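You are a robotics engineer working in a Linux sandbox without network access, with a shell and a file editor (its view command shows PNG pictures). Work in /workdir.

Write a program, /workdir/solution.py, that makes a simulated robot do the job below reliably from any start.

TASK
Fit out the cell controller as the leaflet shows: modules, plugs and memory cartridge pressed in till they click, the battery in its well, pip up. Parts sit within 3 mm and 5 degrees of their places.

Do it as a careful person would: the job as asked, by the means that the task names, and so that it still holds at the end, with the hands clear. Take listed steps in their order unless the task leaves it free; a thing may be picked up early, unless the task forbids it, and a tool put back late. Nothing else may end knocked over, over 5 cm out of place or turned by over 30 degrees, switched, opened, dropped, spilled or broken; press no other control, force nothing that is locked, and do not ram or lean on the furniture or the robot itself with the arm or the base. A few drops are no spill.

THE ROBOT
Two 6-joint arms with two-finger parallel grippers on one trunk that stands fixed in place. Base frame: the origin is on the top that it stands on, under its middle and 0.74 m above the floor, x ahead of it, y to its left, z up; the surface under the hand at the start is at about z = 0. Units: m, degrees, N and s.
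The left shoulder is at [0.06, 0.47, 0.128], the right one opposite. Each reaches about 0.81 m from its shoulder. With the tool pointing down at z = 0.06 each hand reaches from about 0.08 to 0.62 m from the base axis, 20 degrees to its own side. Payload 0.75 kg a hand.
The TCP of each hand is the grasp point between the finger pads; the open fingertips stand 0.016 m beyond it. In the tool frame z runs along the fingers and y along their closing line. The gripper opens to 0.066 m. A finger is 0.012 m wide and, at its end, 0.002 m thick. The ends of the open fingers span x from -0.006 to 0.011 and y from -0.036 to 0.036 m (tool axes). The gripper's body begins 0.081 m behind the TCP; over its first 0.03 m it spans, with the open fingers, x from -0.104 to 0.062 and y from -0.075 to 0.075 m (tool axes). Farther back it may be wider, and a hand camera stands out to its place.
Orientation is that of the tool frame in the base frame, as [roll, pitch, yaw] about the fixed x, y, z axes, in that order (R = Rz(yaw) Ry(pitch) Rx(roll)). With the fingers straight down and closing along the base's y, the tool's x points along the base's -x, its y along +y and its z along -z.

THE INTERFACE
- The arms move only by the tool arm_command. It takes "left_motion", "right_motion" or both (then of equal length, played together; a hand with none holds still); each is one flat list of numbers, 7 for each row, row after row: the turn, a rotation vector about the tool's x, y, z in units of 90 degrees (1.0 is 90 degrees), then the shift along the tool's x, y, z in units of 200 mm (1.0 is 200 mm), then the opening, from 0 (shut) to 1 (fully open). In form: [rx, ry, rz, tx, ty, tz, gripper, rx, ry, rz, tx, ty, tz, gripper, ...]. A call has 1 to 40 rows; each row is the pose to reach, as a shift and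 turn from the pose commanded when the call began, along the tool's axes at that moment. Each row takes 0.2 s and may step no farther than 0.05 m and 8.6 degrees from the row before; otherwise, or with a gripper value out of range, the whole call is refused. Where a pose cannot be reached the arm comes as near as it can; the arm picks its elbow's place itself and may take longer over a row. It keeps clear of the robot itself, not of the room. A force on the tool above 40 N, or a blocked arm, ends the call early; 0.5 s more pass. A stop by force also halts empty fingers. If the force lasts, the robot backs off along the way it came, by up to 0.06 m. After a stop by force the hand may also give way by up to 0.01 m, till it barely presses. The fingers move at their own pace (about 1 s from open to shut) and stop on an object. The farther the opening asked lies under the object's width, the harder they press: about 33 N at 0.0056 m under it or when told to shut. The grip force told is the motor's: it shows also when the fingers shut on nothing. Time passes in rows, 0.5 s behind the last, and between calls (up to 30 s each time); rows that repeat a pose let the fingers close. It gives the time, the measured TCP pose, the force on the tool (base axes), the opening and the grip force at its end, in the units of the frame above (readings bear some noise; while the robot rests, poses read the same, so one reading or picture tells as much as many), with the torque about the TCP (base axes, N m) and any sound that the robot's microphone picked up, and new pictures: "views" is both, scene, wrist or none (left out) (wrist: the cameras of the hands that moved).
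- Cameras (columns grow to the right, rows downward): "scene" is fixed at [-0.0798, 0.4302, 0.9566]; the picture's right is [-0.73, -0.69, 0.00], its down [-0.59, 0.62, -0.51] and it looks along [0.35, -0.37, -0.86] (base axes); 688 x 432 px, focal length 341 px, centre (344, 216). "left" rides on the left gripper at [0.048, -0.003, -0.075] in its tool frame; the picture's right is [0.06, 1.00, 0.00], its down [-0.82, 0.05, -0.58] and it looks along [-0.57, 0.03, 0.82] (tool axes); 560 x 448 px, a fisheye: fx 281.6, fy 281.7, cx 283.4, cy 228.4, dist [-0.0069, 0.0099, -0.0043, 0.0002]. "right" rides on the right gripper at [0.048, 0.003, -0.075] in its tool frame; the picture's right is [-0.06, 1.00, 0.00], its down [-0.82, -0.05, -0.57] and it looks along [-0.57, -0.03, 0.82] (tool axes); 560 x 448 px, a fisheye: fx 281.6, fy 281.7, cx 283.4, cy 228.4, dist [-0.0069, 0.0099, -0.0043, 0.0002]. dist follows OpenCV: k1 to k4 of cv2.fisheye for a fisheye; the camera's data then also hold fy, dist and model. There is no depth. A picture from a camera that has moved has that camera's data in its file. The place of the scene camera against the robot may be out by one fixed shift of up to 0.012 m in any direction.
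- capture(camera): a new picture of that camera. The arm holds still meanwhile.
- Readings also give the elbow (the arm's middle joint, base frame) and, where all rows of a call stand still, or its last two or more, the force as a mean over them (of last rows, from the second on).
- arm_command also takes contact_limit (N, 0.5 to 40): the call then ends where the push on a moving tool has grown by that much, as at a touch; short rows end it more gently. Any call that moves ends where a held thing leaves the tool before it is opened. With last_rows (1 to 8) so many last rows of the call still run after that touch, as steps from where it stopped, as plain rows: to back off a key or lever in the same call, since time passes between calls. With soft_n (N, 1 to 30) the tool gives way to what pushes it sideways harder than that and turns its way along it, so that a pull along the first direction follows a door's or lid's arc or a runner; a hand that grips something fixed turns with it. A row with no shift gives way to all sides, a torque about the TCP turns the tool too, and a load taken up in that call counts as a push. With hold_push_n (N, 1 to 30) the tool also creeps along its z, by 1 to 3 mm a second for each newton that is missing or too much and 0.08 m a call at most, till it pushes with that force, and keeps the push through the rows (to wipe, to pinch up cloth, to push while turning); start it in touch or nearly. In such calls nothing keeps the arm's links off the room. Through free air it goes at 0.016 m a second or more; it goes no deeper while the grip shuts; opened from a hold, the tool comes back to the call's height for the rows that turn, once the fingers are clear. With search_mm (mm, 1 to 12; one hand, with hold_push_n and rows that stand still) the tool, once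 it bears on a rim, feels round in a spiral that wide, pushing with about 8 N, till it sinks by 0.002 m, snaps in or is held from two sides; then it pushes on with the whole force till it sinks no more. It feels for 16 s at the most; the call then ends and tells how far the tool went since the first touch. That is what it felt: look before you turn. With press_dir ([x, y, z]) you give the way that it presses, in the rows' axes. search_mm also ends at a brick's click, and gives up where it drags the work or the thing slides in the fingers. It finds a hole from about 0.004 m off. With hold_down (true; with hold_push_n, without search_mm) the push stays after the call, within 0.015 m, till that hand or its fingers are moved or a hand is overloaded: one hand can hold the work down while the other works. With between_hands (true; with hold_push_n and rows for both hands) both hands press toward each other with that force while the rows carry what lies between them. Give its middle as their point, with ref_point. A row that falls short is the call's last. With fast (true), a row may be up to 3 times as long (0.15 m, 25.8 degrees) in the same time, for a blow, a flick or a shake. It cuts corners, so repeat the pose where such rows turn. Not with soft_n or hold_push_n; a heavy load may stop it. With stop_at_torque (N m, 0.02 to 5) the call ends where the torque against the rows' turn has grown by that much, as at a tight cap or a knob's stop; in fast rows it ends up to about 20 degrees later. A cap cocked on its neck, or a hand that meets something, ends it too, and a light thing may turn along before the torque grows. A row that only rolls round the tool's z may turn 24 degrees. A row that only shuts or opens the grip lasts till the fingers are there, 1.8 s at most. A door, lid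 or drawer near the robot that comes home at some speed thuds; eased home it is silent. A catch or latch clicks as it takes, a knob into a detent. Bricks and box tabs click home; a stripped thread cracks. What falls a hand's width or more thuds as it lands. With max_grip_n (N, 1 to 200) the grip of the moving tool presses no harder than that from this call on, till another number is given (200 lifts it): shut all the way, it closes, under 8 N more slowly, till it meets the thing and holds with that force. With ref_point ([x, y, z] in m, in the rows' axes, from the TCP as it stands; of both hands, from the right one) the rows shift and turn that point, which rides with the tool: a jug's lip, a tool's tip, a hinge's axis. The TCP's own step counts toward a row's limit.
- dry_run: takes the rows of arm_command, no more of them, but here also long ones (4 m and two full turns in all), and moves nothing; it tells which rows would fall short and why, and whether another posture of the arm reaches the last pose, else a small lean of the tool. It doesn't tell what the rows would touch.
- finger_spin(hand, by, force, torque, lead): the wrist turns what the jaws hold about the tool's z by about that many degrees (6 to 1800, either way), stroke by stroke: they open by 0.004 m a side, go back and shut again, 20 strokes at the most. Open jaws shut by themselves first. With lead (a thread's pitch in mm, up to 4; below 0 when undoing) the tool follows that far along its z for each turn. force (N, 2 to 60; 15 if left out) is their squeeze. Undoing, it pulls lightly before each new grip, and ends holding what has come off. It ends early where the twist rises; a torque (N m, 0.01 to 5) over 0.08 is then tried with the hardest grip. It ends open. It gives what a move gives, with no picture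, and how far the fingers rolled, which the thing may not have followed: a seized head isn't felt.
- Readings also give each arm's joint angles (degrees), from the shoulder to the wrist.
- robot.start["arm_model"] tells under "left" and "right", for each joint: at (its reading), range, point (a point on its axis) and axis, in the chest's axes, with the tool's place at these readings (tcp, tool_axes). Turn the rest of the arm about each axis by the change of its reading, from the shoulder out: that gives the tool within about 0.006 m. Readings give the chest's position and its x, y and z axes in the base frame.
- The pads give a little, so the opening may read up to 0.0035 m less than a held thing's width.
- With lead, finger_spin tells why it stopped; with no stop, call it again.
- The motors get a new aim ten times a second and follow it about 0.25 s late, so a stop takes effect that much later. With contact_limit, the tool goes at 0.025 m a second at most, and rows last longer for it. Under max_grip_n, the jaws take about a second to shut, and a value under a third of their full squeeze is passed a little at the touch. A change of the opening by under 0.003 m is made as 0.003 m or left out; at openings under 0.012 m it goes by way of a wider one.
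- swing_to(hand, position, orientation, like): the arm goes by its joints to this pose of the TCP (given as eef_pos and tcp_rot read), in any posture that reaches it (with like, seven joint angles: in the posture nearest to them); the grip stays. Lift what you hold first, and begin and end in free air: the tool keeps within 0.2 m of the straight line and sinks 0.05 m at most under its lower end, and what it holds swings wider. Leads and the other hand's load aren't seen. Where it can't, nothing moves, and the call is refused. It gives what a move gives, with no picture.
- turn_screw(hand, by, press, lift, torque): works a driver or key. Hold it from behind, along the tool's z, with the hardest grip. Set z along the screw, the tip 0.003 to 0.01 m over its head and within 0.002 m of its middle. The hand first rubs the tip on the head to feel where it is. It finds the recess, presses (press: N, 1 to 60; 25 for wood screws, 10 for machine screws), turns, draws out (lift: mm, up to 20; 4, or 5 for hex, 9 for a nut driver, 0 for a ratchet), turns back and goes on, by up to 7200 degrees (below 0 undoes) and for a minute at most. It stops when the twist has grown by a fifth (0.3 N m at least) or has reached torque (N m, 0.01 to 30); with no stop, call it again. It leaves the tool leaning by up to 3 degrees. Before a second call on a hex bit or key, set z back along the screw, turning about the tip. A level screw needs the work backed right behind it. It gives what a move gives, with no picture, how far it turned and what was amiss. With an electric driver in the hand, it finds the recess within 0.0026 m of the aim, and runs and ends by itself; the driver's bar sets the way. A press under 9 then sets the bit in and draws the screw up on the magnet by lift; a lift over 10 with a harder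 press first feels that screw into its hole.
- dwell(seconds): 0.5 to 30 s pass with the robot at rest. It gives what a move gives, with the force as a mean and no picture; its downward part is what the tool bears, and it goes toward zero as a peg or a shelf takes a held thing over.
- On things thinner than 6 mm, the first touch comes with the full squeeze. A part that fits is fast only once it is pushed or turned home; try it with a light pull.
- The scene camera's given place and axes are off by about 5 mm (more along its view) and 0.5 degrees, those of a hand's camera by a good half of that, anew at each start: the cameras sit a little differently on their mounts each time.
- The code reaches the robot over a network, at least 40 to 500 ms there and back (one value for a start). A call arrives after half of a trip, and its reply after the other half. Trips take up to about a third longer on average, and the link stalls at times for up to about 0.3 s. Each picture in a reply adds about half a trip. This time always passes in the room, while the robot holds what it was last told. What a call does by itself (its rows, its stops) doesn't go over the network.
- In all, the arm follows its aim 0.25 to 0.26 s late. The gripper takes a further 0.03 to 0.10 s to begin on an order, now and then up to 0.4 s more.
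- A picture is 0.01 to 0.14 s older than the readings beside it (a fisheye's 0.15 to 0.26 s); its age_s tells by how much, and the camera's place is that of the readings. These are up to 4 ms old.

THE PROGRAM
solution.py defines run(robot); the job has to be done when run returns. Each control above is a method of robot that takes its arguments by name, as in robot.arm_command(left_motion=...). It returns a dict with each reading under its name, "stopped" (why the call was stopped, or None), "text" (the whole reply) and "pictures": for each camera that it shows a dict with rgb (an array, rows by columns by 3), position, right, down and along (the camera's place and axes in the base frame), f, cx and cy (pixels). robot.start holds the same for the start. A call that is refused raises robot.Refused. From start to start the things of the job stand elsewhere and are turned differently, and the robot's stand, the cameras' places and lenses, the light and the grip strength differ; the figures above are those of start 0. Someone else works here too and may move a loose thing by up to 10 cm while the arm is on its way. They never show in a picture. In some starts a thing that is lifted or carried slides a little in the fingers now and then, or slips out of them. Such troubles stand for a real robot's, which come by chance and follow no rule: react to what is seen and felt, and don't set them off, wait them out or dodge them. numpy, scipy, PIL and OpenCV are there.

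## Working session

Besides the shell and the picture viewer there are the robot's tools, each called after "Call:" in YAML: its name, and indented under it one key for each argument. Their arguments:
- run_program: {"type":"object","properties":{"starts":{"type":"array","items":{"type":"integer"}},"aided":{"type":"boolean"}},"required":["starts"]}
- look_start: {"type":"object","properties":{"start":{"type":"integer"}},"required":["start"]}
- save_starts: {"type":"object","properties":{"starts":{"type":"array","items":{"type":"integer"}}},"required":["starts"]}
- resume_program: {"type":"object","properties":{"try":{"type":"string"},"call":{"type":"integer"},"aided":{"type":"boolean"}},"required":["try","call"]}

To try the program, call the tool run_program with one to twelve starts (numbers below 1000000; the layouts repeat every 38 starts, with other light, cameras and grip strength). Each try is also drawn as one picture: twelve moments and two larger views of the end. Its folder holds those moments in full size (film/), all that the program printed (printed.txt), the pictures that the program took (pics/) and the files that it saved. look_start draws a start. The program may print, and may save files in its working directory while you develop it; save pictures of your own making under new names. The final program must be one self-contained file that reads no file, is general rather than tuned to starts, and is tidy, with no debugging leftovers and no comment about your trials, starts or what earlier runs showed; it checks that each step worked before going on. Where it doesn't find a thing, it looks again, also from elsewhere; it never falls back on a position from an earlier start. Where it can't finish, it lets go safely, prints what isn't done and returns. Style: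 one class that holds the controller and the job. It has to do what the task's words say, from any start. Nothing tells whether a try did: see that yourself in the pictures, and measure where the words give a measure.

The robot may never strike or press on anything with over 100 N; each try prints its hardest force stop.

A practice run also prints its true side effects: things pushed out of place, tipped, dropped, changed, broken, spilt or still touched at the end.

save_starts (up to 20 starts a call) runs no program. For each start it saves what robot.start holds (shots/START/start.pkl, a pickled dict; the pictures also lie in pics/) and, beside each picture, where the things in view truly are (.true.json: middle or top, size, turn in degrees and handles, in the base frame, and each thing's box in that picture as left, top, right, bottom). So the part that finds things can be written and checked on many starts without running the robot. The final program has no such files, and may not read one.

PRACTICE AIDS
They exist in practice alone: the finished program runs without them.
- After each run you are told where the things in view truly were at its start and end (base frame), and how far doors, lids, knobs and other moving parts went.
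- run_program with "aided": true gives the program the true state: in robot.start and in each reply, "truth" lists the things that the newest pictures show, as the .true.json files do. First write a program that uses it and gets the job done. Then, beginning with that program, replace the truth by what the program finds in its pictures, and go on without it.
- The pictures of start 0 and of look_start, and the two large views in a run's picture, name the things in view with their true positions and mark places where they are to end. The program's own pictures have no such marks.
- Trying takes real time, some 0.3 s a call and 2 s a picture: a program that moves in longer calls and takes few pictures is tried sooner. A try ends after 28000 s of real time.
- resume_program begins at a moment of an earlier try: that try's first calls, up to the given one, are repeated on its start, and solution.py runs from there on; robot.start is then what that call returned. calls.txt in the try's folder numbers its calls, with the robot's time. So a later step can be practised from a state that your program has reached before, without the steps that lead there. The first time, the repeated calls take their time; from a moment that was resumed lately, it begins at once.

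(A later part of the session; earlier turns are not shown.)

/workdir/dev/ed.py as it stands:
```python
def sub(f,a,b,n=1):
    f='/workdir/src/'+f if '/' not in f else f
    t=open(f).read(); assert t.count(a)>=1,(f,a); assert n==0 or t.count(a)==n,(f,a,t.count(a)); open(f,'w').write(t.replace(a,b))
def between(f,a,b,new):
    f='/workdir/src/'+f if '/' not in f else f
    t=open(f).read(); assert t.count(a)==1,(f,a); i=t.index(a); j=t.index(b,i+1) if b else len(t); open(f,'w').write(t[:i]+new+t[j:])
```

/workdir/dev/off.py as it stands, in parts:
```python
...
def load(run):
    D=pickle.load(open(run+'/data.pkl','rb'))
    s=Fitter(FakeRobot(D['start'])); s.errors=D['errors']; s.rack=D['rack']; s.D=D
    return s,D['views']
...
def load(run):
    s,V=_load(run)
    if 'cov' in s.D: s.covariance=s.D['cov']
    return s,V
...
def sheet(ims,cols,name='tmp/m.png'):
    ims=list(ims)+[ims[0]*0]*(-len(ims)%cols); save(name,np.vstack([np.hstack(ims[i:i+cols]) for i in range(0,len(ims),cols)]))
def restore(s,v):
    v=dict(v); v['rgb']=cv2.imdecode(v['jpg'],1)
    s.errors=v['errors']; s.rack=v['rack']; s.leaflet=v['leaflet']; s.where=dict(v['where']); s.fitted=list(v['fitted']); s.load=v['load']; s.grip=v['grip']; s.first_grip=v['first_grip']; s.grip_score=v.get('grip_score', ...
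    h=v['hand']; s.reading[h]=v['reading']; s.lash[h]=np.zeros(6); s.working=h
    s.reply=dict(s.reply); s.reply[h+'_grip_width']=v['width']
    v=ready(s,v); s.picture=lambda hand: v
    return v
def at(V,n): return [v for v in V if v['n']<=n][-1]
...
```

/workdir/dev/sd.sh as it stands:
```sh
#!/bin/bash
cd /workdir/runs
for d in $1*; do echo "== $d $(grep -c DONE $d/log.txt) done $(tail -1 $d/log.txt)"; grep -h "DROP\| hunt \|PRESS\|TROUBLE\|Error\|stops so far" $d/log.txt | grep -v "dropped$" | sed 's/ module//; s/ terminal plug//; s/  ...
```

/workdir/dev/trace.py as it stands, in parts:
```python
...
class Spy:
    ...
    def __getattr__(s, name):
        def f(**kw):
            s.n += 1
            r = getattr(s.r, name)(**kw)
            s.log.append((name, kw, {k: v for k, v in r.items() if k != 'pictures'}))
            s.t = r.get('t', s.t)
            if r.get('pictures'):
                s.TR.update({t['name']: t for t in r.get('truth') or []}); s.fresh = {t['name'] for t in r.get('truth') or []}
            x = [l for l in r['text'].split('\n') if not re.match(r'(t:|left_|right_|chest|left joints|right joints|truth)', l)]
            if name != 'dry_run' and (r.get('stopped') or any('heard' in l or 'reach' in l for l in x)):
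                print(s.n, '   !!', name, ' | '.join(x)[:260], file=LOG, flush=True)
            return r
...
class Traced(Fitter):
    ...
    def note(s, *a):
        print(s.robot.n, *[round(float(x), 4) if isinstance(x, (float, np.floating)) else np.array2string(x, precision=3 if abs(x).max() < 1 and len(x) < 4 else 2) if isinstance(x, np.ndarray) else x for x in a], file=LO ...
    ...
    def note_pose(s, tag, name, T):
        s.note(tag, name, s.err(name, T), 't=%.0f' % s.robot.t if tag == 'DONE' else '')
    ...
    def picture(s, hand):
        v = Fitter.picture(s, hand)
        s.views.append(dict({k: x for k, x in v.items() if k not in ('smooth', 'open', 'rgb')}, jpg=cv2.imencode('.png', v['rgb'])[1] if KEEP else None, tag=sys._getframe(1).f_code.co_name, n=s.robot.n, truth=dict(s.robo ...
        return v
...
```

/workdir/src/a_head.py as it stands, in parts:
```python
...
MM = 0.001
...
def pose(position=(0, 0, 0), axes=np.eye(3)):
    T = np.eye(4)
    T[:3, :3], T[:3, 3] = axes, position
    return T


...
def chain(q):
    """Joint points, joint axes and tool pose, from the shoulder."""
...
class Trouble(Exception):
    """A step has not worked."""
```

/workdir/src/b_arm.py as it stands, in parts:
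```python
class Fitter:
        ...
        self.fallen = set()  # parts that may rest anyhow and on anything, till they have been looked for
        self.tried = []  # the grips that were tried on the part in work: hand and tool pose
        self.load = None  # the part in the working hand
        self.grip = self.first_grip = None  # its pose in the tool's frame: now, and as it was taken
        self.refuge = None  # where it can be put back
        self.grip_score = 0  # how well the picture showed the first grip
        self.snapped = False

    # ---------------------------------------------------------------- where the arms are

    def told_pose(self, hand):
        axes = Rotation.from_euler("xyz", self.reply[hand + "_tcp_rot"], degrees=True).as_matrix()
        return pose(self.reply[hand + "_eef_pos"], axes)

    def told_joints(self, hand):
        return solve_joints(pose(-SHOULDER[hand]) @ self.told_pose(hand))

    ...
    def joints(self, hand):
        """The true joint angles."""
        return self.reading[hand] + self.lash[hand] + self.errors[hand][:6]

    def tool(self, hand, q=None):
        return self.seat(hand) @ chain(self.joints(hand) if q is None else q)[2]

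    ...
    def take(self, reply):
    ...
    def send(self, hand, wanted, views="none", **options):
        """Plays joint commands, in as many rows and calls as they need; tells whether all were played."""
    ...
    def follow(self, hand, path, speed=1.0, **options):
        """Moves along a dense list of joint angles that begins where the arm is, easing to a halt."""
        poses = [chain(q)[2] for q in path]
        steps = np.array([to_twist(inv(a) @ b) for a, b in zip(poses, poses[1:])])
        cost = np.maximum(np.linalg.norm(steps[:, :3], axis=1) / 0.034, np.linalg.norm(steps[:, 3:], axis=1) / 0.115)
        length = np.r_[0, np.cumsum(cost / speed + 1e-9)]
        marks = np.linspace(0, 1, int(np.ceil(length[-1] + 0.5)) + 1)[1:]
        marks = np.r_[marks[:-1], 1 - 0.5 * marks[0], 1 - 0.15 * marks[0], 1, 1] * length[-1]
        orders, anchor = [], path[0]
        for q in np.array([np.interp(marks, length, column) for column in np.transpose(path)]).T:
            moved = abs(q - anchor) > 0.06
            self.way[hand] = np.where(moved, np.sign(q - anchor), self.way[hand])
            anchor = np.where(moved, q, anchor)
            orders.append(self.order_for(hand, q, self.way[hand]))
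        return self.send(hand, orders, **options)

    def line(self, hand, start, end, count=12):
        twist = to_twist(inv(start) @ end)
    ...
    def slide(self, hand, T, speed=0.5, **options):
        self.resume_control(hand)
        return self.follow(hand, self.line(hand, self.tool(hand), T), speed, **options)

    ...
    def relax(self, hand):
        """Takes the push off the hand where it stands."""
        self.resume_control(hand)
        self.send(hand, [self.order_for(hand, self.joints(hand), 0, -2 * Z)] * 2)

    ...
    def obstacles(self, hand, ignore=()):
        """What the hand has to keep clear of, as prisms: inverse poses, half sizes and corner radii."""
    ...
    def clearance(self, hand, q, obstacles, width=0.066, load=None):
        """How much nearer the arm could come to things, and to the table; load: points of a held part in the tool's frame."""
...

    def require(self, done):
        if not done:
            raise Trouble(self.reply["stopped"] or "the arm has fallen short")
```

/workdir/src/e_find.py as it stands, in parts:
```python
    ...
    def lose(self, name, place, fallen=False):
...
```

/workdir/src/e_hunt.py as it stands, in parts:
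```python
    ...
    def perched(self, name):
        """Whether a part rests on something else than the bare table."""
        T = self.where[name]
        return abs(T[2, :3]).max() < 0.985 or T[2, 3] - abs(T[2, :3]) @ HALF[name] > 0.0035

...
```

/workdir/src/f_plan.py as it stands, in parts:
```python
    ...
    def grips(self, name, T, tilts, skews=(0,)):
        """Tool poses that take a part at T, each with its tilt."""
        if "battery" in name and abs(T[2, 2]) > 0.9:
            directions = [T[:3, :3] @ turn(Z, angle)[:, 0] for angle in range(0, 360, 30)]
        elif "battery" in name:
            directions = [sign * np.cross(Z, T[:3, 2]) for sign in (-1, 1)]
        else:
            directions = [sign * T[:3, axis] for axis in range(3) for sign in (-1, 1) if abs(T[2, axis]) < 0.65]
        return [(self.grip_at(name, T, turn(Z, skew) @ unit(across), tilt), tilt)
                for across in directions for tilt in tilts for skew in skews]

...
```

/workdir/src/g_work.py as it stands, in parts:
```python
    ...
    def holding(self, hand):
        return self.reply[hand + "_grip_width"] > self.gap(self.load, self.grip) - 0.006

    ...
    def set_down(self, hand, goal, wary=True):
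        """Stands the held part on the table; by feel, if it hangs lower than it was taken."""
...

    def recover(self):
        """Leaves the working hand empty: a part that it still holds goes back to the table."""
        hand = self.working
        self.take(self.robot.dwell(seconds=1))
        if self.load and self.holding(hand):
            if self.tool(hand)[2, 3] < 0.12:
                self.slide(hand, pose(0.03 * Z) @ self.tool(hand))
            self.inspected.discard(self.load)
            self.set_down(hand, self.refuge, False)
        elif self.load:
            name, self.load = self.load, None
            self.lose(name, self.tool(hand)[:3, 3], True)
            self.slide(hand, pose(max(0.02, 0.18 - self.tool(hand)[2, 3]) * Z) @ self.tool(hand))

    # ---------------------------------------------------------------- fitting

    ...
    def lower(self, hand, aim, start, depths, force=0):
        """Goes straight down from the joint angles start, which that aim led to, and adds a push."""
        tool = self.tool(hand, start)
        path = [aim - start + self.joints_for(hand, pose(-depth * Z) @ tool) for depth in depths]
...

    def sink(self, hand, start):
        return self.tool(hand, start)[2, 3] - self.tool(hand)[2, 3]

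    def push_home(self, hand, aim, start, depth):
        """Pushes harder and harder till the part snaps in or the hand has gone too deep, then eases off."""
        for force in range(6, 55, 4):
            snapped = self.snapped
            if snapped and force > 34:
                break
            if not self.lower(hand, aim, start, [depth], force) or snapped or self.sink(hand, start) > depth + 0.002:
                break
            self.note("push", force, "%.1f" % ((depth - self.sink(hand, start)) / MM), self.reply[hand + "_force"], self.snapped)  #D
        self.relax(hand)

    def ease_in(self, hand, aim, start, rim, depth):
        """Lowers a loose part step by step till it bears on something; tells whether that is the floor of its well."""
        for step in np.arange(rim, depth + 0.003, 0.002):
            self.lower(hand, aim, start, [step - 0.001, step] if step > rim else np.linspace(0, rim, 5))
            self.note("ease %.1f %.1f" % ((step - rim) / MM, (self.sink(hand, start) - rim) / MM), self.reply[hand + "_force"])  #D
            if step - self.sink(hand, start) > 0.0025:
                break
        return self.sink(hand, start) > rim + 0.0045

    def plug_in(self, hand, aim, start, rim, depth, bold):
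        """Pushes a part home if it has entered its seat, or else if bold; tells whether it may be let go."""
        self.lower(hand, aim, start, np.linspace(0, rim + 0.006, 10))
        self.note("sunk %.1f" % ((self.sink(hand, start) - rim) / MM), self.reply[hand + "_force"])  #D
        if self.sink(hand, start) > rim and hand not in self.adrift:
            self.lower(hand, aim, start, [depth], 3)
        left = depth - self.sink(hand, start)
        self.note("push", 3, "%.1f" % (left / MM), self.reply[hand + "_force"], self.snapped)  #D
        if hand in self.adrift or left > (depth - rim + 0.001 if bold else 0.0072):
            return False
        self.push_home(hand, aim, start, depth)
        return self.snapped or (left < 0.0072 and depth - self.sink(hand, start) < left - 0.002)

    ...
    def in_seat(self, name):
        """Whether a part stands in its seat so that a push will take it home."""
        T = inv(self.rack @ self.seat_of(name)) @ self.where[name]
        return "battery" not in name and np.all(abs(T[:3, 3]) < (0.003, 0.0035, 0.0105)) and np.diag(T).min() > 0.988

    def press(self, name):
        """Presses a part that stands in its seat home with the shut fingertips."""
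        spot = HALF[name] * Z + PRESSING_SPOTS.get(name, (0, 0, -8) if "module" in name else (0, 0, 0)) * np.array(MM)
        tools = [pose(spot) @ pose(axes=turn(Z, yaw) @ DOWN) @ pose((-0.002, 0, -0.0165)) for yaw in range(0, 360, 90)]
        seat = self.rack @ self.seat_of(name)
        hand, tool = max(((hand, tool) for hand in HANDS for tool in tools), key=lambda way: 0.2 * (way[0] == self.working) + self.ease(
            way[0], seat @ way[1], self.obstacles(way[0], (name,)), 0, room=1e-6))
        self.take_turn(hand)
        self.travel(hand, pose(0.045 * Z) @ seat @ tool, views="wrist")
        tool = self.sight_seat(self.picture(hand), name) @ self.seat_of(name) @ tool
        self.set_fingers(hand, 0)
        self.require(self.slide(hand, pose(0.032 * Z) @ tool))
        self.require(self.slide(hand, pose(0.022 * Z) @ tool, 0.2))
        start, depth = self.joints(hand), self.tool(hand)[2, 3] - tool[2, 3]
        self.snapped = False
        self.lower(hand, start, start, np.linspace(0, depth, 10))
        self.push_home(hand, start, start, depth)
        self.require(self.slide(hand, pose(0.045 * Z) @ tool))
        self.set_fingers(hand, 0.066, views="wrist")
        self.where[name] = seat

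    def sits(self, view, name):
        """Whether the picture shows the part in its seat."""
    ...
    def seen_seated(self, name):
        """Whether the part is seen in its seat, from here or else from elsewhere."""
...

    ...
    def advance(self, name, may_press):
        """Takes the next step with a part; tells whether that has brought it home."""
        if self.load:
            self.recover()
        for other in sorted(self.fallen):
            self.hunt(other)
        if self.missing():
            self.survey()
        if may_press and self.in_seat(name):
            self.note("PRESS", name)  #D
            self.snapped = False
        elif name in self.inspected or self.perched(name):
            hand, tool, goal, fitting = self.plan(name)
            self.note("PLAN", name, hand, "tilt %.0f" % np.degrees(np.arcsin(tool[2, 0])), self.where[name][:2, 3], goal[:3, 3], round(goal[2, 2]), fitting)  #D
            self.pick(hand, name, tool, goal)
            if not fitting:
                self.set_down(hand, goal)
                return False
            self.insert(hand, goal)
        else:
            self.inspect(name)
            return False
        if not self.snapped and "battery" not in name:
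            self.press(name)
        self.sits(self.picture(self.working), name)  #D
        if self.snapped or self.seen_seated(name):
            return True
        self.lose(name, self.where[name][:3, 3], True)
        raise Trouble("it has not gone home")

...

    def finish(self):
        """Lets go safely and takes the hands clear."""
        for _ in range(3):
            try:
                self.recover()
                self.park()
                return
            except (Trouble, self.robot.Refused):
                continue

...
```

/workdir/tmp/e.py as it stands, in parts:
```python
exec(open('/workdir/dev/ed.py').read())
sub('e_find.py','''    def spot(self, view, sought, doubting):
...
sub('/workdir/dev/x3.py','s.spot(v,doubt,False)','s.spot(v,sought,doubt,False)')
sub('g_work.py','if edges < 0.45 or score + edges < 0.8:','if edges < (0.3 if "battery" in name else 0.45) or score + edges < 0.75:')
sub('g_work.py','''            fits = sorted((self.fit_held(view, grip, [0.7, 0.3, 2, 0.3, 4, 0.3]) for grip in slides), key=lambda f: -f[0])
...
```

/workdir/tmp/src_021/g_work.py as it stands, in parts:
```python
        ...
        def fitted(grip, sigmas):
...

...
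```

```bash
cd /workdir && dev/sd.sh 027
```

```text
== 027_start181 13 done 1133 END t=2727 cpu=432
127 DROP processor high | 146 hunt 0.71 0.66 processor [-2.3 0.4 -0.3] tilt 6/6  | 146 PRESS processor | 160 STOP 40 | 173 STOP 40 | 173 T input SLIP | 184 hunt 1.64 0.72 input [-1.2 0.6 -0.6] tilt 90/90  | 203 DROP input high | 218 hunt 0.99 0.69 input [-2.7 1.4 -1.4] tilt 42/42  | 225 STOP 40 | 227 T input the grip has missed | 237 hunt 1.01 0.69 input [-2.6 1.3 -0.6] tilt 90/90  | 269 T input slid in the fingers | 300 STOP 40 | 328 DROP output low | 344 hunt 1.05 0.65 output [-3.3 1.2 -0.8] tilt 13/12  | 376 STOP 40 | 386 T analogue something has been moved | 427 STOP 40 | 450 DROP safety way | 464 hunt 1.57 0.74 safety [-1.7 1.8 -0.6] tilt 90/90  | 472 STOP 40 | 472 T safety SLIP | 483 hunt 1.80 0.78 safety [-2.1 1.6 -1. ] tilt 90/90  | 512 T safety it faces the other way | 518 STOP 40 | 518 T safety SLIP | 529 hunt 1.38 0.77 safety [-2.6 1.3 -0.8] tilt 0/0  | 548 STOP 40 | 563 DROP battery high | 578 hunt 1.40 0.70 battery [-2.1 2. 1.2] tilt 66/116  | 698 STOP 40 | 738 DROP cartridge low | 753 hunt 1.09 0.69 cartridge [-2.4 0.5 -1.5] tilt 1/2  | 753 PRESS cartridge | 765 STOP 40 | 792 T blue the grip has missed | 803 DROP blue high | 818 hunt 0.95 0.69 blue [-2.5 1.1 -1.4] tilt 89/89  | 868 STOP 40 | 899 DROP red low | 914 hunt 0.91 0.69 red [-2.2 0.2 0.1] tilt 2/1  | 950 STOP 40 | 976 DROP green low | 990 hunt 1.01 0.71 green [-2.1 1.4 -0.5] tilt 89/88  | 1041 STOP 40 | 1064 DROP yellow high | 1078 hunt 1.10 0.76 yellow [-2.2 1.5 -0.4] tilt 88/92  | 1127 STOP 40
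== 027_start182 6 done 581 END t=1450 cpu=265
81 DROP power way | 95 hunt 1.24 0.72 power [ 1.3 -0.4 -0.4] tilt 90/90  | 115 T power it faces the other way | 166 DROP processor high | 184 hunt 0.84 0.75 processor [ 0.9 -1. -1.5] tilt 90/90  | 191 T processor the grip has missed | 200 hunt 0.94 0.72 processor [ 0.1 -1.2 -0.7] tilt 90/90  | 264 T input slid in the fingers | 376 DROP analogue low | 390 hunt 1.08 0.67 analogue [ 0.5 -1.4 -0.7] tilt 5/5  | 390 PRESS analogue | 423 T safety SLIP | 434 hunt 1.77 0.76 safety [-1. -0.8 -0.1] tilt 90/90  | 498 DROP battery way | 528 hunt 0.55 0.60 battery [-5. -8.9 3.9] tilt 62/90  | 535 T battery no grip is free | 535 T battery no grip is free | 535 T battery no grip is free | 549 T battery no grip is free | 549 T battery no grip is free | 549 T battery no grip is free | 561 T battery no grip is free | 561 T battery no grip is free | 561 T battery no grip is free | 569 T battery no grip is free | 569 T battery no grip is free | 569 T battery no grip is free | 579 T battery no grip is free
== 027_start183 0 done 193 END t=579 cpu=185
69 DROP power high | 83 hunt 1.01 0.74 power [ 8.4 0.8 -1. ] tilt 0/0  | 83 PRESS power | 111 T power not gone home | 120 hunt 0.93 0.72 power [ 7.3 0.5 -0.2] tilt 5/6  | 129 T power the grip has missed | 137 hunt 0.97 0.72 power [ 6.7 -0.4 -0.4] tilt 6/6  | 146 T power the grip has missed | 154 hunt 0.91 0.69 power [7.2 0.5 0.3] tilt 6/6  | 164 T power the grip has missed | 174 hunt 0.91 0.70 power [ 7.1 0.3 -0.2] tilt 5/6  | 184 T power the grip has missed | 190 T power there is no clear way | 190 T power there is no clear way | 190 T power there is no clear way | 190 T power there is no clear way | 190 T power there is no clear way | 190 T power there is no clear way | 190 T power there is no clear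 way | 190 T power there is no clear way
== 027_start184 13 done 961 END t=2166 cpu=321
68 T power slid in the fingers | 99 DROP power low | 113 hunt 0.95 0.72 power [-2.8 -0.5 -0.3] tilt 3/4  | 113 PRESS power | 127 STOP 41 | 139 T processor something has been moved | 178 DROP processor low | 201 hunt 0.65 0.59 processor [-1.7 -0.8 0.1] tilt 5/5  | 201 PRESS processor | 213 STOP 41 | 237 DROP input way | 252 hunt 0.98 0.71 input [-2. -1.5 -1.2] tilt 90/90  | 272 T input slid in the fingers | 313 STOP 41 | 362 STOP 41 | 375 STOP 41 | 375 T analogue SLIP | 386 hunt 1.44 0.74 analogue [-2.3 2. 0.1] tilt 90/90  | 415 T analogue slid in the fingers | 443 STOP 41 | 477 DROP safety high | 491 hunt 1.15 0.77 safety [-2.1 -0.8 -0.9] tilt 11/11  | 521 STOP 41 | 595 DROP orange low | 615 hunt 1.15 0.56 orange [-2.8 -1.4 -1.8] tilt 6/0  | 659 STOP 41 | 702 DROP cartridge low | 717 hunt 1.25 0.70 cartridge [-2.5 -1.7 -1.2] tilt 2/1  | 717 PRESS cartridge | 727 STOP 41 | 770 STOP 41 | 818 STOP 41 | 853 STOP 41 | 886 DROP yellow high | 902 hunt 0.87 0.72 yellow [-2.3 -0.2 -0.3] tilt 89/90  | 955 STOP 41
== 027_start185 13 done 949 END t=2440 cpu=573
143 T processor SLIP | 154 hunt 1.39 0.72 processor [-6.9 2.7 -0.6] tilt 89/90  | 159 T processor something has been moved | 185 T processor it faces the other way | 228 DROP input low | 243 hunt 0.93 0.59 input [-4.4 2.3 -1.3] tilt 3/2  | 243 PRESS input | 279 DROP output low | 293 hunt 1.04 0.70 output [-3.5 2.6 -0.2] tilt 4/5  | 293 PRESS output | 506 DROP cartridge way | 534 hunt 0.72 0.45 cartridge [ 93.4 204.3 64.9] tilt 88/90  | 650 DROP red high | 666 hunt 0.77 0.64 red [-3.3 2.5 0.3] tilt 59/58  | 715 STOP 40 | 729 STOP 40 | 765 STOP 40 | 790 DROP yellow low | 812 hunt 0.75 0.71 yellow [-1.8 2.1 0.6] tilt 55/50  | 819 T yellow the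 grip has missed | 830 hunt 0.77 0.64 yellow [-2.4 1.6 0.3] tilt 53/47  | 836 T yellow the grip has missed | 853 hunt 0.66 0.61 yellow [-1.9 1.7 1.7] tilt 49/45  | 860 STOP 40 | 860 T yellow SLIP | 877 hunt 0.83 0.66 yellow [-1.2 1.7 0.4] tilt 45/44  | 885 T yellow the grip has missed | 898 hunt 0.67 0.63 yellow [-2.3 1.9 1.8] tilt 54/46  | 943 STOP 40
== 027_start186 13 done 791 END t=1981 cpu=196
194 DROP output high | 209 hunt 0.97 0.68 output [-1.5 -2.4 -0.4] tilt 90/90  | 286 T analogue the grip has missed | 299 DROP analogue way | 313 hunt 0.92 0.66 analogue [-1.4 -2.2 -1.1] tilt 90/90  | 405 DROP battery way | 420 hunt 1.14 0.73 battery [-1.7 -2.8 -0.1] tilt 1/180  | 486 DROP orange way | 501 hunt 1.27 0.73 orange [-0.5 -1.2 -1.4] tilt 89/90  | 755 DROP yellow high | 773 hunt 0.69 0.65 yellow [-1. -1.5 -0.6] tilt 2/2  | 773 PRESS yellow
```

```bash
cd /workdir && sed -i 's/\\|stops so far"/\\|passed its limit"/' dev/sd.sh && awk '$1>=83 && $1<=190' runs/027_start183/log.txt | grep -v "gather\|push\|lost" | cut -c1-125 | head -42; echo; awk '$1>=640 && $1<=665' runs/027_start184/log.txt | cut -c1-140 | tail -14; echo;  awk '$1>=812 && $1<=890' runs/027_start185/log.txt | grep "PLAN\|down\|caught\|shut" | cut -c1-125
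```

```text
83 hunt 1.01 0.74 power module err [ 8.4  0.8 -1. ] tilt 0/0 
83 PRESS power module
84 seat 0.58 [-0.52 -0.32  0.04 -0.03 -0.01  0.01]
104 seat 0.61 [-0.41  0.29 -0.33  0.02 -0.03 -0.05]
104 sits 0.46 [-0.93  0.59  1.94] match 0.13
105 seat 0.62 [-0.42  0.23 -0.44  0.01  0.05 -0.06]
105 sits 0.44 [-0.87  0.63  2.24] match 0.13
107 seat 0.61 [-0.34  0.06  0.02  0.03  0.04 -0.17]
107 sits 0.39 [-0.9   0.26  5.17] match 0.17
109 seat 0.60 [-0.22  0.21 -0.16 -0.04  0.1   0.05]
109 sits 0.44 [ 1.89 -0.75  3.23] match 0.27
111 seat 0.63 [ 0.25 -0.57 -0.11 -0.03 -0.03 -0.09]
111 sits 0.45 [1.21 0.   1.57] match 0.13
111 TROUBLE power module it has not gone home
120 hunt 0.93 0.72 power module err [ 7.3  0.5 -0.2] tilt 5/6 
122 PLAN power module left tilt 0 [0.302 0.11 ] [0.327 0.22  0.029] 1 False
123 hover 0.81 power module err [ 7.4 -1.7 -0.7] tilt 8/6 
124 hover 0.78 power module err [ 7.5 -2.5 -0.1] tilt 8/6 
125 hover 0.76 power module err [ 6.8 -1.4  0.5] tilt 7/6 
127 down [ -9.02   5.95 -38.88  -3.11  -4.24   0.01]
127 caught [ -9.02   5.95 -38.88  -3.11  -4.24   0.01]
129 TROUBLE power module the grip has missed
137 hunt 0.97 0.72 power module err [ 6.7 -0.4 -0.4] tilt 6/6 
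139 PLAN power module left tilt -0 [0.302 0.11 ] [0.201 0.121 0.029] 1 False
140 hover 0.82 power module err [ 7.7 -0.5 -0. ] tilt 6/6 
141 hover 0.81 power module err [ 7.6 -0.3  0. ] tilt 6/6 
142 hover 0.80 power module err [ 7.7 -0.7 -0.6] tilt 6/6 
144 down [ -7.56 -12.77 -37.5    4.42  -3.4    0.08]
144 caught [ -7.56 -12.77 -37.5    4.42  -3.4    0.08]
146 TROUBLE power module the grip has missed
154 hunt 0.91 0.69 power module err [7.2 0.5 0.3] tilt 6/6 
156 PLAN power module left tilt 0 [0.302 0.111] [0.407 0.117 0.029] 1 False
158 hover 0.76 power module err [ 7.6  0.3 -0.2] tilt 5/6 
159 hover 0.72 power module err [ 7.3 -0.3  0.6] tilt 6/6 
160 hover 0.73 power module err [ 8.2 -0.3  0.2] tilt 6/6 
162 down [  8.83  -6.98 -38.74   3.19   4.36  -0.01]
162 caught [  8.83  -6.98 -38.74   3.19   4.36  -0.01]
164 TROUBLE power module the grip has missed
172 hunt 0.87 0.67 power module err [ 7.8  0.6 -0.3] tilt 5/6 
174 hunt 0.91 0.70 power module err [ 7.1  0.3 -0.2] tilt 5/6 
176 PLAN power module left tilt 0 [0.302 0.11 ] [0.403 0.084 0.029] 1 False
178 hover 0.78 power module err [ 6.7 -0.3  0.1] tilt 6/6 

653 grip 0.77 0.00 [ 1.8 -0.1 16.9] err [-1.7  0.1 -0.2] tilt 0/1
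653 seat 0.53 [ 0.47  0.59 -0.01  0.18  0.45  0.01]
653 miss [-0.107  0.218  0.62 ] [ 0.28  0.31 -0.35 -0.57  0.36  0.2 ]
654 sunk 0.4 [0.0, -4.4, 13.4]
655 push 3 6.2 [1.5, -3.7, 17.7] False
656 push 6 5.9 [-2.9, 3.2, 13.6] False
657 push 10 5.9 [-0.9, -2.4, 16.4] False
658 push 14 5.8 [-2.2, -1.5, 17.0] False
659    !! arm_command heard: snap | stops so far: 1, the hardest at 41 N
659 push 18 5.2 [1.6, -5.7, 21.4] True
663 seat 0.57 [-0.98 -0.53 -0.54  0.45  0.29  0.12]
663 sits 0.66 [-0.38  0.22  2.09] match 0.44
663 DONE orange supply plug err [-1.3  0.  -3.8] tilt 0/1 t=1505
665 inspect 1.56 1.8 memory cartridge err [-2.9 -0.2  0. ] tilt 90/90 

814 PLAN yellow terminal plug right tilt 0 [ 0.237 -0.112] [ 0.214 -0.198  0.007] 0 False
816 down [ 0.88  0.6  -0.29  0.04  0.1   0.01]
816 caught [ 0.88  0.6  -0.29  0.04  0.1   0.01]
817 shut 0.0 0.032
832 PLAN yellow terminal plug right tilt 0 [ 0.238 -0.12 ] [ 0.279 -0.229  0.007] 0 False
834 down [-1.11  9.01 -5.56 -1.44 -0.13  0.43]
834 caught [-1.11  9.01 -5.56 -1.44 -0.13  0.43]
855 PLAN yellow terminal plug right tilt 0 [ 0.238 -0.116] [ 0.328 -0.122  0.007] 0 False
857 down [-0.42 -1.51 -0.66  0.03 -0.04 -0.02]
858 caught [ 0.24 -0.71  1.26 -0.02  0.   -0.03]
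859 shut 0.0326 0.032
879 PLAN yellow terminal plug right tilt 0 [ 0.232 -0.113] [ 0.291 -0.197  0.01 ] 1 False
881 down [-0.69 -1.21 -1.49  0.37 -0.15 -0.05]
882 caught [-0.89 -1.23 -1.29  0.47 -0.17 -0.15]
883 shut 0.0408 0.032
```

```bash
cd /workdir && export OMP_NUM_THREADS=1 OPENBLAS_NUM_THREADS=1 && cat > dev/h6.py <<'EOF'
exec(open('/workdir/dev/off.py').read())
s,V=load('runs/027_start183')
for n in (123,124,126,127,128):
    name,kw,r=s.D['log'][n-1]; print(n,name,len(kw.get('left_motion',[]))//7,r['left_force'],r['left_eef_pos'],r['left_tcp_rot'],r['left_joint angles'],[l[:150] for l in r['text'].split('\n') if not l.startswith(('left_','right_','chest','t:','truth','left joints'))][:3])
ims=[restore(s,at(V,n))['rgb'] for n in (104,125)]
sheet(ims,2)
EOF
python3 dev/h6.py; awk '$1>=84 && $1<=104' runs/027_start183/log.txt | grep push | cut -c1-60 | awk 'NR%3==1'; awk '$1>=113 && $1<=133' runs/027_start184/log.txt | cut -c1-130 | tail -9; grep -h " push " runs/02[4567]*/log.txt | grep True | awk '{printf "%d\n",$4+10.5}' | sort -n | uniq -c | awk '{printf "%d:%d ",$2-10,$1}'
```

```text
123 arm_command 34 [0.1, -1.2, 4.7] [0.3014, 0.1117, 0.1512] [-178.9, 4.2, 90.6] [54.5, 13.4, 0.0, 87.3, 3.4, 76.6, -35.7] []
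124 arm_command 6 [-0.3, 0.9, 2.6] [0.2992, 0.1124, 0.1509] [-178.6, 3.7, 91.2] [54.7, 13.4, 0.0, 87.3, 3.3, 77.1, -34.9] []
126 arm_command 6 [0.7, -1.3, 3.5] [0.2993, 0.1117, 0.1507] [-178.7, 3.6, 90.7] [54.8, 13.5, 0.0, 87.2, 3.2, 77.1, -35.2] []
127 arm_command 11 [2.4, -2.1, 4.5] [0.3026, 0.1079, 0.1059] [-178.9, 3.8, 91.0] [54.8, 16.4, 0.0, 91.8, 3.3, 69.3, -35.4] []
128 arm_command 2 [1.0, -1.8, 3.8] [0.3025, 0.108, 0.1056] [-178.8, 3.8, 91.0] [54.8, 16.5, 0.0, 91.8, 3.3, 69.3, -35.4] []
89 push 6 7.9 [0.3, -2.1, 19.3] False
92 push 18 7.9 [-4.2, 7.5, 21.3] False
95 push 30 7.9 [-3.2, 4.1, 34.8] False
98 push 42 7.9 [-1.2, 0.9, 6.4] False
101 push 54 7.7 [-3.4, 6.5, 17.7] False
123 push 22 7.7 [-2.6, 3.5, 25.2] False
124 push 26 7.7 [-1.9, 6.9, 29.6] False
125 push 30 7.7 [-3.7, 9.4, 32.2] False
126 push 34 7.7 [-2.4, 7.0, 38.5] False
127    !! arm_command stops so far: 1, the hardest at 41 N | stopped in row 2 (left hand): the force on the tool passed its limit 
131 seat 0.61 [ 0.41 -0.72 -0.63  0.11  0.11 -0.01]
131 sits 0.48 [ 0.765 -0.805  0.977] match 0.18
132 seat 0.61 [ 0.37 -0.75 -0.69  0.12  0.13  0.01]
132 sits 0.48 [ 0.755 -0.696  0.824] match 0.18
-2:10 -1:101 0:140 1:77 2:11 3:1 5:1 10:1 
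```

View /workdir/tmp/m.png

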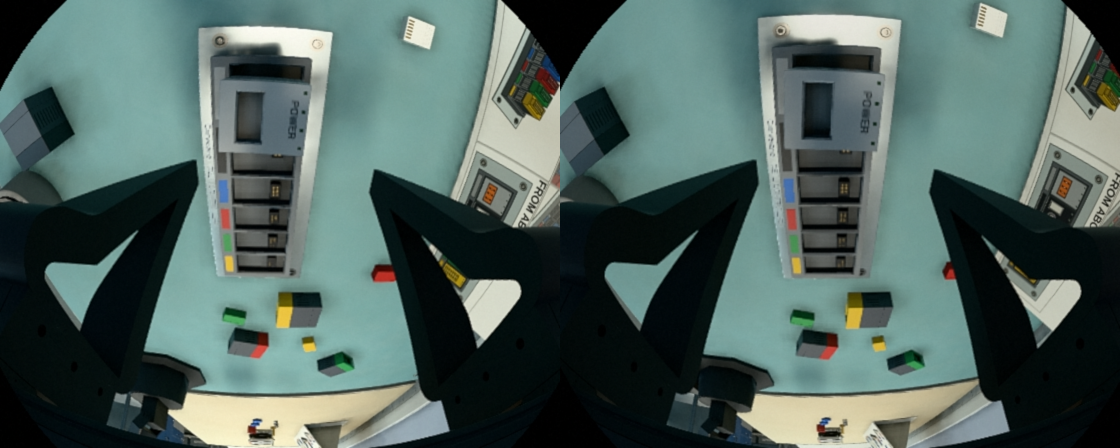

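```bash
cd /workdir && export OMP_NUM_THREADS=1 OPENBLAS_NUM_THREADS=1 && cat > dev/h6.py <<'EOF'
exec(open('/workdir/dev/off.py').read())
import re,collections
s,V=load('runs/027_start183')
for n in range(95,104):
    name,kw,r=s.D['log'][n-1]; print(n,name,r['t'],r['stopped'],r['left_force'],r['left_eef_pos'],[l[:250] for l in r['text'].split('\n') if not l.startswith(('left_','right_','chest','t:','truth','left joints'))][:3])
C=collections.Counter()
for run in sorted(glob.glob('runs/02[4567]*')):
    D=pickle.load(open(run+'/data.pkl','rb'))
    for name,kw,r in D['log']:
        for l in r['text'].split('\n'):
            if name!='dry_run' and not l.startswith(('left_','right_','chest','t:','truth','left joints','right joints')): C[re.sub(r'[-\d.]+','#',l)[:170]]+=1
for k,c in C.most_common(40): print(c,k)
EOF
python3 dev/h6.py
```

```text
95 arm_command 252.3 None [-3.2, 4.1, 34.8] [0.3065, 0.1231, 0.0951] []
96 arm_command 253.5 None [-3.5, 6.1, 39.7] [0.3065, 0.1231, 0.0951] []
97 arm_command 255.2 None [0.0, -1.4, 2.6] [0.3066, 0.1228, 0.0954] []
98 arm_command 256.4 None [-1.2, 0.9, 6.4] [0.3066, 0.1229, 0.0953] []
99 arm_command 257.5 None [-0.9, 0.3, 11.6] [0.3066, 0.1229, 0.0953] []
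100 arm_command 258.8 None [-3.5, 4.1, 13.7] [0.3066, 0.1229, 0.0952] []
101 arm_command 259.9 None [-3.4, 6.5, 17.7] [0.3067, 0.1229, 0.0952] []
102 arm_command 261.3 None [0.0, -0.4, -5.1] [0.3107, 0.1177, 0.1236] []
103 arm_command 263.1 None [-0.9, 1.8, -4.8] [0.3063, 0.1183, 0.1626] []
3224 stops so far: #, the hardest at # N
349 heard: snap
29 taken
14 stopped in row # (right hand): the held thing left the tool; the commanded pose is now the measured one
6 stopped in row # (left hand): the held thing left the tool; the commanded pose is now the measured one
6 heard: thud
5 stopped in row # (left hand): the force on the tool passed its limit at # N (the readings are from after the stop); the commanded pose is now the measured one
5 stopped in row # (right hand): the force on the tool passed its limit at # N (the readings are from after the stop); the commanded pose is now the measured one
1 heard: pop
1 left hand out of reach, approached as far as the arm can: row # (row #: the arm would meet the robot's body; short by # m and # degrees)
1 right hand out of reach, approached as far as the arm can: row # (row #: the arm can't take that pose from this posture; short by # m and # degrees)
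```

```bash
cd /workdir && export OMP_NUM_THREADS=1 OPENBLAS_NUM_THREADS=1 && grep -B4 -A3 "heard: pop" runs/02[4567]*/log.txt | cut -c1-150; grep " push " runs/02[4567]*/log.txt | grep True | awk '$4>2.6' | cut -c1-100; python3 - <<'EOF'
import pickle
D=pickle.load(open('/workdir/runs/027_start185/data.pkl','rb'))
last=None
for i,(n,kw,r) in enumerate(D['log']):
    T={t['name']:t for t in r.get('truth') or []}
    x=[(T[k]['centre'],T[k]['tilt']) for k in ('analogue module','green terminal plug') if k in T]
    if i>760 and len(x)==2 and x!=last: print(i+1,x); last=x
EOF
grep -h " sits " runs/02[4567]*/log.txt | sed 's/\[/ /; s/\]/ /' | awk '{print $3}' | sort -n | awk '{a[NR]=$1} END {print NR, a[int(NR*.02)], a[int(NR*.1)], a[int(NR*.25)], a[int(NR*.5)]}'
```

```text
runs/026_start181/log.txt-282 hover 0.60 input module err [ 0.4 31.3  8.8] tilt 90/7 
runs/026_start181/log.txt-283 down [ 0.22  0.11 -1.07 -0.07  0.29 -0.04]
runs/026_start181/log.txt-284 shut 0.0518 0.052
runs/026_start181/log.txt-284 closed 0.52 [ 0.   -0.22  2.8 ]
runs/026_start181/log.txt:285    !! arm_command heard: pop
runs/026_start181/log.txt-285 grip 0.42 0.01 [ 1.3 -0.3 14. ] err [ 1.  31.4 32.8] tilt 94/5
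runs/026_start181/log.txt-286 grip 0.43 -0.02 [ 1.3 -0.4 13.7] err [-139.3   21.3   -2.9] tilt 91/14
runs/026_start181/log.txt-287 set 0.0 [  5.36   1.89 -31.81  -1.54   2.18  -0.55] lag 31.5
runs/027_start182/log.txt:400 push 22 10.3 [-2.0, -3.8, 27.7] True
runs/027_start184/log.txt:659 push 18 5.2 [1.6, -5.7, 21.4] True
762 [([0.245, -0.084, 0.041], 0), ([0.239, -0.085, 0.076], 1)]
764 [([0.245, -0.084, 0.041], 0), ([0.239, -0.085, 0.075], 1)]
765 [([0.245, -0.085, 0.041], 0), ([0.239, -0.085, 0.072], 1)]
818 [([0.245, -0.083, 0.042], 4), ([0.239, -0.081, 0.073], 3)]
411 0.54 0.62 0.69 0.74
```

```bash
cd /workdir && export OMP_NUM_THREADS=1 OPENBLAS_NUM_THREADS=1 && python3 - <<'EOF'
exec(open('/workdir/dev/ed.py').read())
sub('b_arm.py','''        return self.send(hand, orders, **options)

    def line(''','''        if self.send(hand, orders, **options) and np.linalg.norm((chain(self.joints(hand))[2] - poses[-1])[:3, 3]) > 0.015:
            self.adrift.add(hand)
        return hand not in self.adrift

    def line(''')
sub('b_arm.py','''        """Takes the push off the hand where it stands."""
''','''        """Takes the push off the hand where it stands; a hard push may have ended its command without a word."""
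        self.adrift.add(hand)
''')
sub('b_arm.py','''    def require(self, done):''','''    def rise(self, hand):
        """Lifts the hand till it is clear of all that may be there."""
        for _ in range(6):
            if min(self.clearance(hand, self.joints(hand), self.obstacles(hand))) < 0.004 and self.tool(hand)[2, 3] < 0.19:
                self.slide(hand, pose(0.03 * Z) @ self.tool(hand), 1.0)

    def require(self, done):''')
between('g_work.py','''    def recover(self):''','''    # ------''','''    def recover(self):
        """Leaves the working hand empty and clear: a part that it still holds goes back to the table."""
        hand = self.working
        self.take(self.robot.dwell(seconds=1))
        if self.load and self.holding(hand):
            if self.tool(hand)[2, 3] < 0.12:
                self.slide(hand, pose(0.03 * Z) @ self.tool(hand))
            self.inspected.discard(self.load)
            self.set_down(hand, self.refuge, False)
        elif self.load:
            name, self.load = self.load, None
            self.lose(name, self.tool(hand)[:3, 3], True)
        self.rise(hand)

''')
between('g_work.py','''    def push_home(''','''    def ease_in(''','''    def push_home(self, hand, name, aim, start, depth):
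        """Pushes harder and harder till the part snaps in or the hand has gone too deep, then eases off."""
        for force in range(6, 55, 4):
            snapped = self.snapped
            if snapped and force > 34:
                break
            going = self.lower(hand, aim, start, [depth], force)
            left = depth - self.sink(hand, start)
            self.note("push", force, "%.1f" % (left / MM), self.reply[hand + "_force"], self.snapped)  #D
            if left > 0.0037 and "module" not in name:
                self.snapped = False  # it was the module below
            if not going or snapped or left < -0.003:
                break
        self.relax(hand)

''')
sub('g_work.py','self.push_home(hand, aim, start, depth)','self.push_home(hand, self.load, aim, start, depth)')
sub('g_work.py','self.push_home(hand, start, start, depth)','self.push_home(hand, name, start, start, depth)')
sub('g_work.py','(0.003, 0.0035, 0.0105)','(0.003, 0.0035, 0.0088)')
sub('g_work.py','''        if self.load:
            self.recover()
        for other in sorted''','''        for other in sorted''')
between('g_work.py','''        if not self.snapped and "battery" not in name:
            self.press(name)''','''    def finish(''','''        for _ in range(2):
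            if not self.snapped and "battery" not in name:
                self.press(name)
            self.sits(self.picture(self.working), name)  #D
            if not self.snapped and not self.seen_seated(name):
                self.lose(name, self.where[name][:3, 3], True)
                raise Trouble("it has not gone home")
        return True

    def install(self, name):
        """Brings one part into its seat, by way of as many grips as it takes."""
        self.tried, troubles, trouble = [], 0, ""
        for _ in range(60):
            try:
                if trouble:
                    self.recover()
                if self.advance(name, "not gone home" not in trouble):
                    self.fitted.append(name)
                    self.note_pose("DONE", name, self.where[name])  #D
                    return
                trouble = ""
            except (Trouble, self.robot.Refused) as reason:
                trouble = str(reason)
                self.note("TROUBLE", name, trouble)  #D
                troubles += 5 if "not found" in trouble else 0 if self.load else 1
                if troubles > 12:
                    raise
                if troubles % 3 == 0 and not self.load and not self.fallen:
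                    for other in set(self.where) - set(self.fitted):
                        self.lose(other, self.where[other][:3, 3], self.perched(other))
        raise Trouble("it cannot be brought to its seat")

''')
sub('f_plan.py','''directions = [sign * np.cross(Z, T[:3, 2]) for sign in (-1, 1)]''','''directions = [sign * axis for axis in (np.cross(Z, T[:3, 2]), T[:3, 2]) for sign in (-1, 1) if abs(axis[2]) < 0.3]''')
EOF
cat > tmp/body.py <<'EOF'
def body(s):
    s.fallen=set(); s.last_seen={'backup battery':np.zeros(3)}
    s.install('backup battery')
EOF
python3 dev/mkres.py 027_start182 535 tmp/body.py
```

```text
1962 solution.py
```

Call:
resume_program:
  try: "027_start182"
  call: 535
  aided: true

```text
start 182: the program ran to its end; ended at 1519 s after 102 calls; force stops 0; side effects: none; picture: runs/028_start182/film.png
truly, at the start (base frame, m): backup battery middle [0.399, -0.014, 0.013], turned 144.0 degrees; power module middle [0.08, 0.243, 0.022], turned 79.0 degrees; processor module middle [0.213, 0.443, 0.022], turned 34.0 degrees; input module middle [0.123, 0.01, 0.013], turned -93.0 degrees; output module middle [0.443, 0.069, 0.013], turned -21.0 degrees; analogue module middle [0.206, -0.182, 0.013], turned -107.0 degrees; safety module middle [0.398, -0.081, 0.013], turned 113.0 degrees; blue terminal plug middle [0.324, -0.154, 0.007], turned 171.0 degrees; red terminal plug middle [0.178, -0.352, 0.007], turned -55.0 degrees; green terminal plug middle [0.443, -0.393, 0.007], turned -75.0 degrees; yellow terminal plug middle [0.414, -0.19, 0.007], turned 101.0 degrees; orange supply plug middle [0.469, 0.168, 0.007], turned 107.0 degrees; memory cartridge middle [0.19, 0.116, 0.006], turned 153.0 degrees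; leaflet middle [0.616, 0.03, 0.133], turned -96.0 degrees
truly, at the end (base frame, m): backup battery middle [0.288, 0.057, 0.075], turned 79.0 degrees; power module middle [0.295, 0.116, 0.041], turned -90.0 degrees; processor module middle [0.295, 0.067, 0.041], turned -90.0 degrees; input module middle [0.295, 0.027, 0.041], turned -90.0 degrees; output module middle [0.295, -0.003, 0.041], turned -90.0 degrees; analogue module middle [0.295, -0.033, 0.042], turned -90.0 degrees; safety module middle [0.295, -0.066, 0.041], turned -90.0 degrees; blue terminal plug middle [0.324, -0.154, 0.007], turned 171.0 degrees; red terminal plug middle [0.178, -0.352, 0.007], turned -55.0 degrees; green terminal plug middle [0.443, -0.393, 0.007], turned -75.0 degrees; yellow terminal plug middle [0.414, -0.19, 0.007], turned 101.0 degrees; orange supply plug middle [0.469, 0.168, 0.007], turned 107.0 degrees; memory cartridge middle [0.19, 0.116, 0.006], turned 153.0 degrees; leaflet middle [0.616, 0.03, 0.133], turned -96.0 degrees
```

```bash
cd /workdir && d=$(ls -d runs/028*); grep -v "lost\|spot\|grip \|seat\|ease\|miss \|survey" $d/log.txt | cut -c1-130 | head -24
```

```text
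538 inspect 1.62 2.0 backup battery err [ 0.3 -2.9  0. ] tilt 90/90 
542 PLAN backup battery left tilt -52 [0.507 0.089] [ 0.199 -0.047  0.007] 0 False
543 TROUBLE backup battery something has been moved
550 PLAN backup battery left tilt -52 [0.507 0.089] [0.141 0.173 0.007] 0 False
551 TROUBLE backup battery something has been moved
558 PLAN backup battery left tilt -52 [0.507 0.089] [0.323 0.221 0.007] 0 False
559 TROUBLE backup battery something has been moved
577 TROUBLE backup battery the arm has fallen short
582 inspect 1.50 2.0 backup battery err [ 0.6 -1.5  0. ] tilt 90/90 
584 PLAN backup battery left tilt -40 [0.508 0.09 ] [0.356 0.203 0.007] 0 False
585 hover 0.73 0.77 backup battery err [ 1.7 -1.8  0. ] tilt 90/90 
586 down [-0.89  0.44  0.09 -0.2  -0.13 -0.12]
586 caught [-0.89  0.44  0.09 -0.2  -0.13 -0.12]
587 shut 0.0247 0.025
587 closed 0.53 [-1.29 -0.66  0.9 ]
590 set 0.0 [-0.75  0.58 -1.08 -0.24  0.23  0.07] lag 1.3
594 PLAN backup battery left tilt 35 [0.356 0.203] [0.388 0.027 0.013] 1 False
596 hover 0.72 0.85 backup battery err [ 1.7 -1.5  0. ] tilt 90/90 
597 hover 0.80 0.87 backup battery err [ 1.4 -1.6  0. ] tilt 90/90 
598 down [-0.03 -0.31 -0.1   0.28  0.01 -0.08]
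598 caught [-0.03 -0.31 -0.1   0.28  0.01 -0.08]
599 shut 0.0129 0.014
599 closed 0.69 [0.43  0.103 0.373]
602 set 0.0 [-2.11  0.25 -1.15 -0.35 -0.42 -0.03] lag 2.4
```

```bash
cd /workdir; ls; ls src dev; wc -l src/*.py; cat dev/build.sh; df -h . | tail -1
```

```text
__pycache__
dev
pics
runs
shots
solution.py
src
start0
tmp
dev:
b1.py
base0.py
build.sh
cal1.py
cal2.py
cal3.py
cal4.py
col1.py
devbase.py
drop.py
e1.py
e2.py
e3.py
e4.py
e5.py
e5run.py
e6.py
e6run.py
e7.py
e7run.py
e8run.py
e9run.py
ed.py
fit0.py
fit1.py
fr1.py
fr2.py
h1.py
h2.py
h3.py
h4.py
h5.py
h6.py
lg.py
mkres.py
mont.py
off.py
p1.py
p2.py
p3.py
p4.py
p5.py
pp.py
q1.py
q2.py
q3.py
q4.py
q5.py
q6.py
r1.py
r10.py
r2.py
r3.py
r4.py
r5.py
r6.py
r7.py
r8.py
r9.py
rackba.py
rackba2.py
racks.py
s1.py
sd.sh
sim.py
sim2.py
sm.sh
t1.py
t10.py
t11run.py
t12run.py
t13.py
t14.py
t15.py
t16.py
t17.py
t2.py
t3run.py
t4.py
t5.py
t6.py
t7run.py
t8.py
t9.py
trace.py
u1.py
u2.py
u3.py
v1run.py
vis0.py
w1.py
x1.py
x2.py
x3.py
x4.py
x5.py
x6.py
x7.py
y1.py
y2.py
y3.py
y4.py
y5.py

src:
a_head.py
b_arm.py
c_eye.py
d_parts.py
e_find.py
e_hunt.py
f_plan.py
g_work.py
   208 src/a_head.py
   314 src/b_arm.py
   202 src/c_eye.py
   189 src/d_parts.py
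   245 src/e_find.py
   150 src/e_hunt.py
   186 src/f_plan.py
   399 src/g_work.py
  1893 total
#!/bin/bash
# usage: build.sh [extra files...]  -> traced solution ; build.sh final -> clean solution
cd /workdir
if [ "$1" = final ]; then cat src/*.py | grep -v '#D$' > solution.py; else cat src/*.py dev/trace.py "$@" > solution.py; fi
python3 -m py_compile solution.py && wc -l solution.py
/dev/vda        252G   13G   69G  15% /
```

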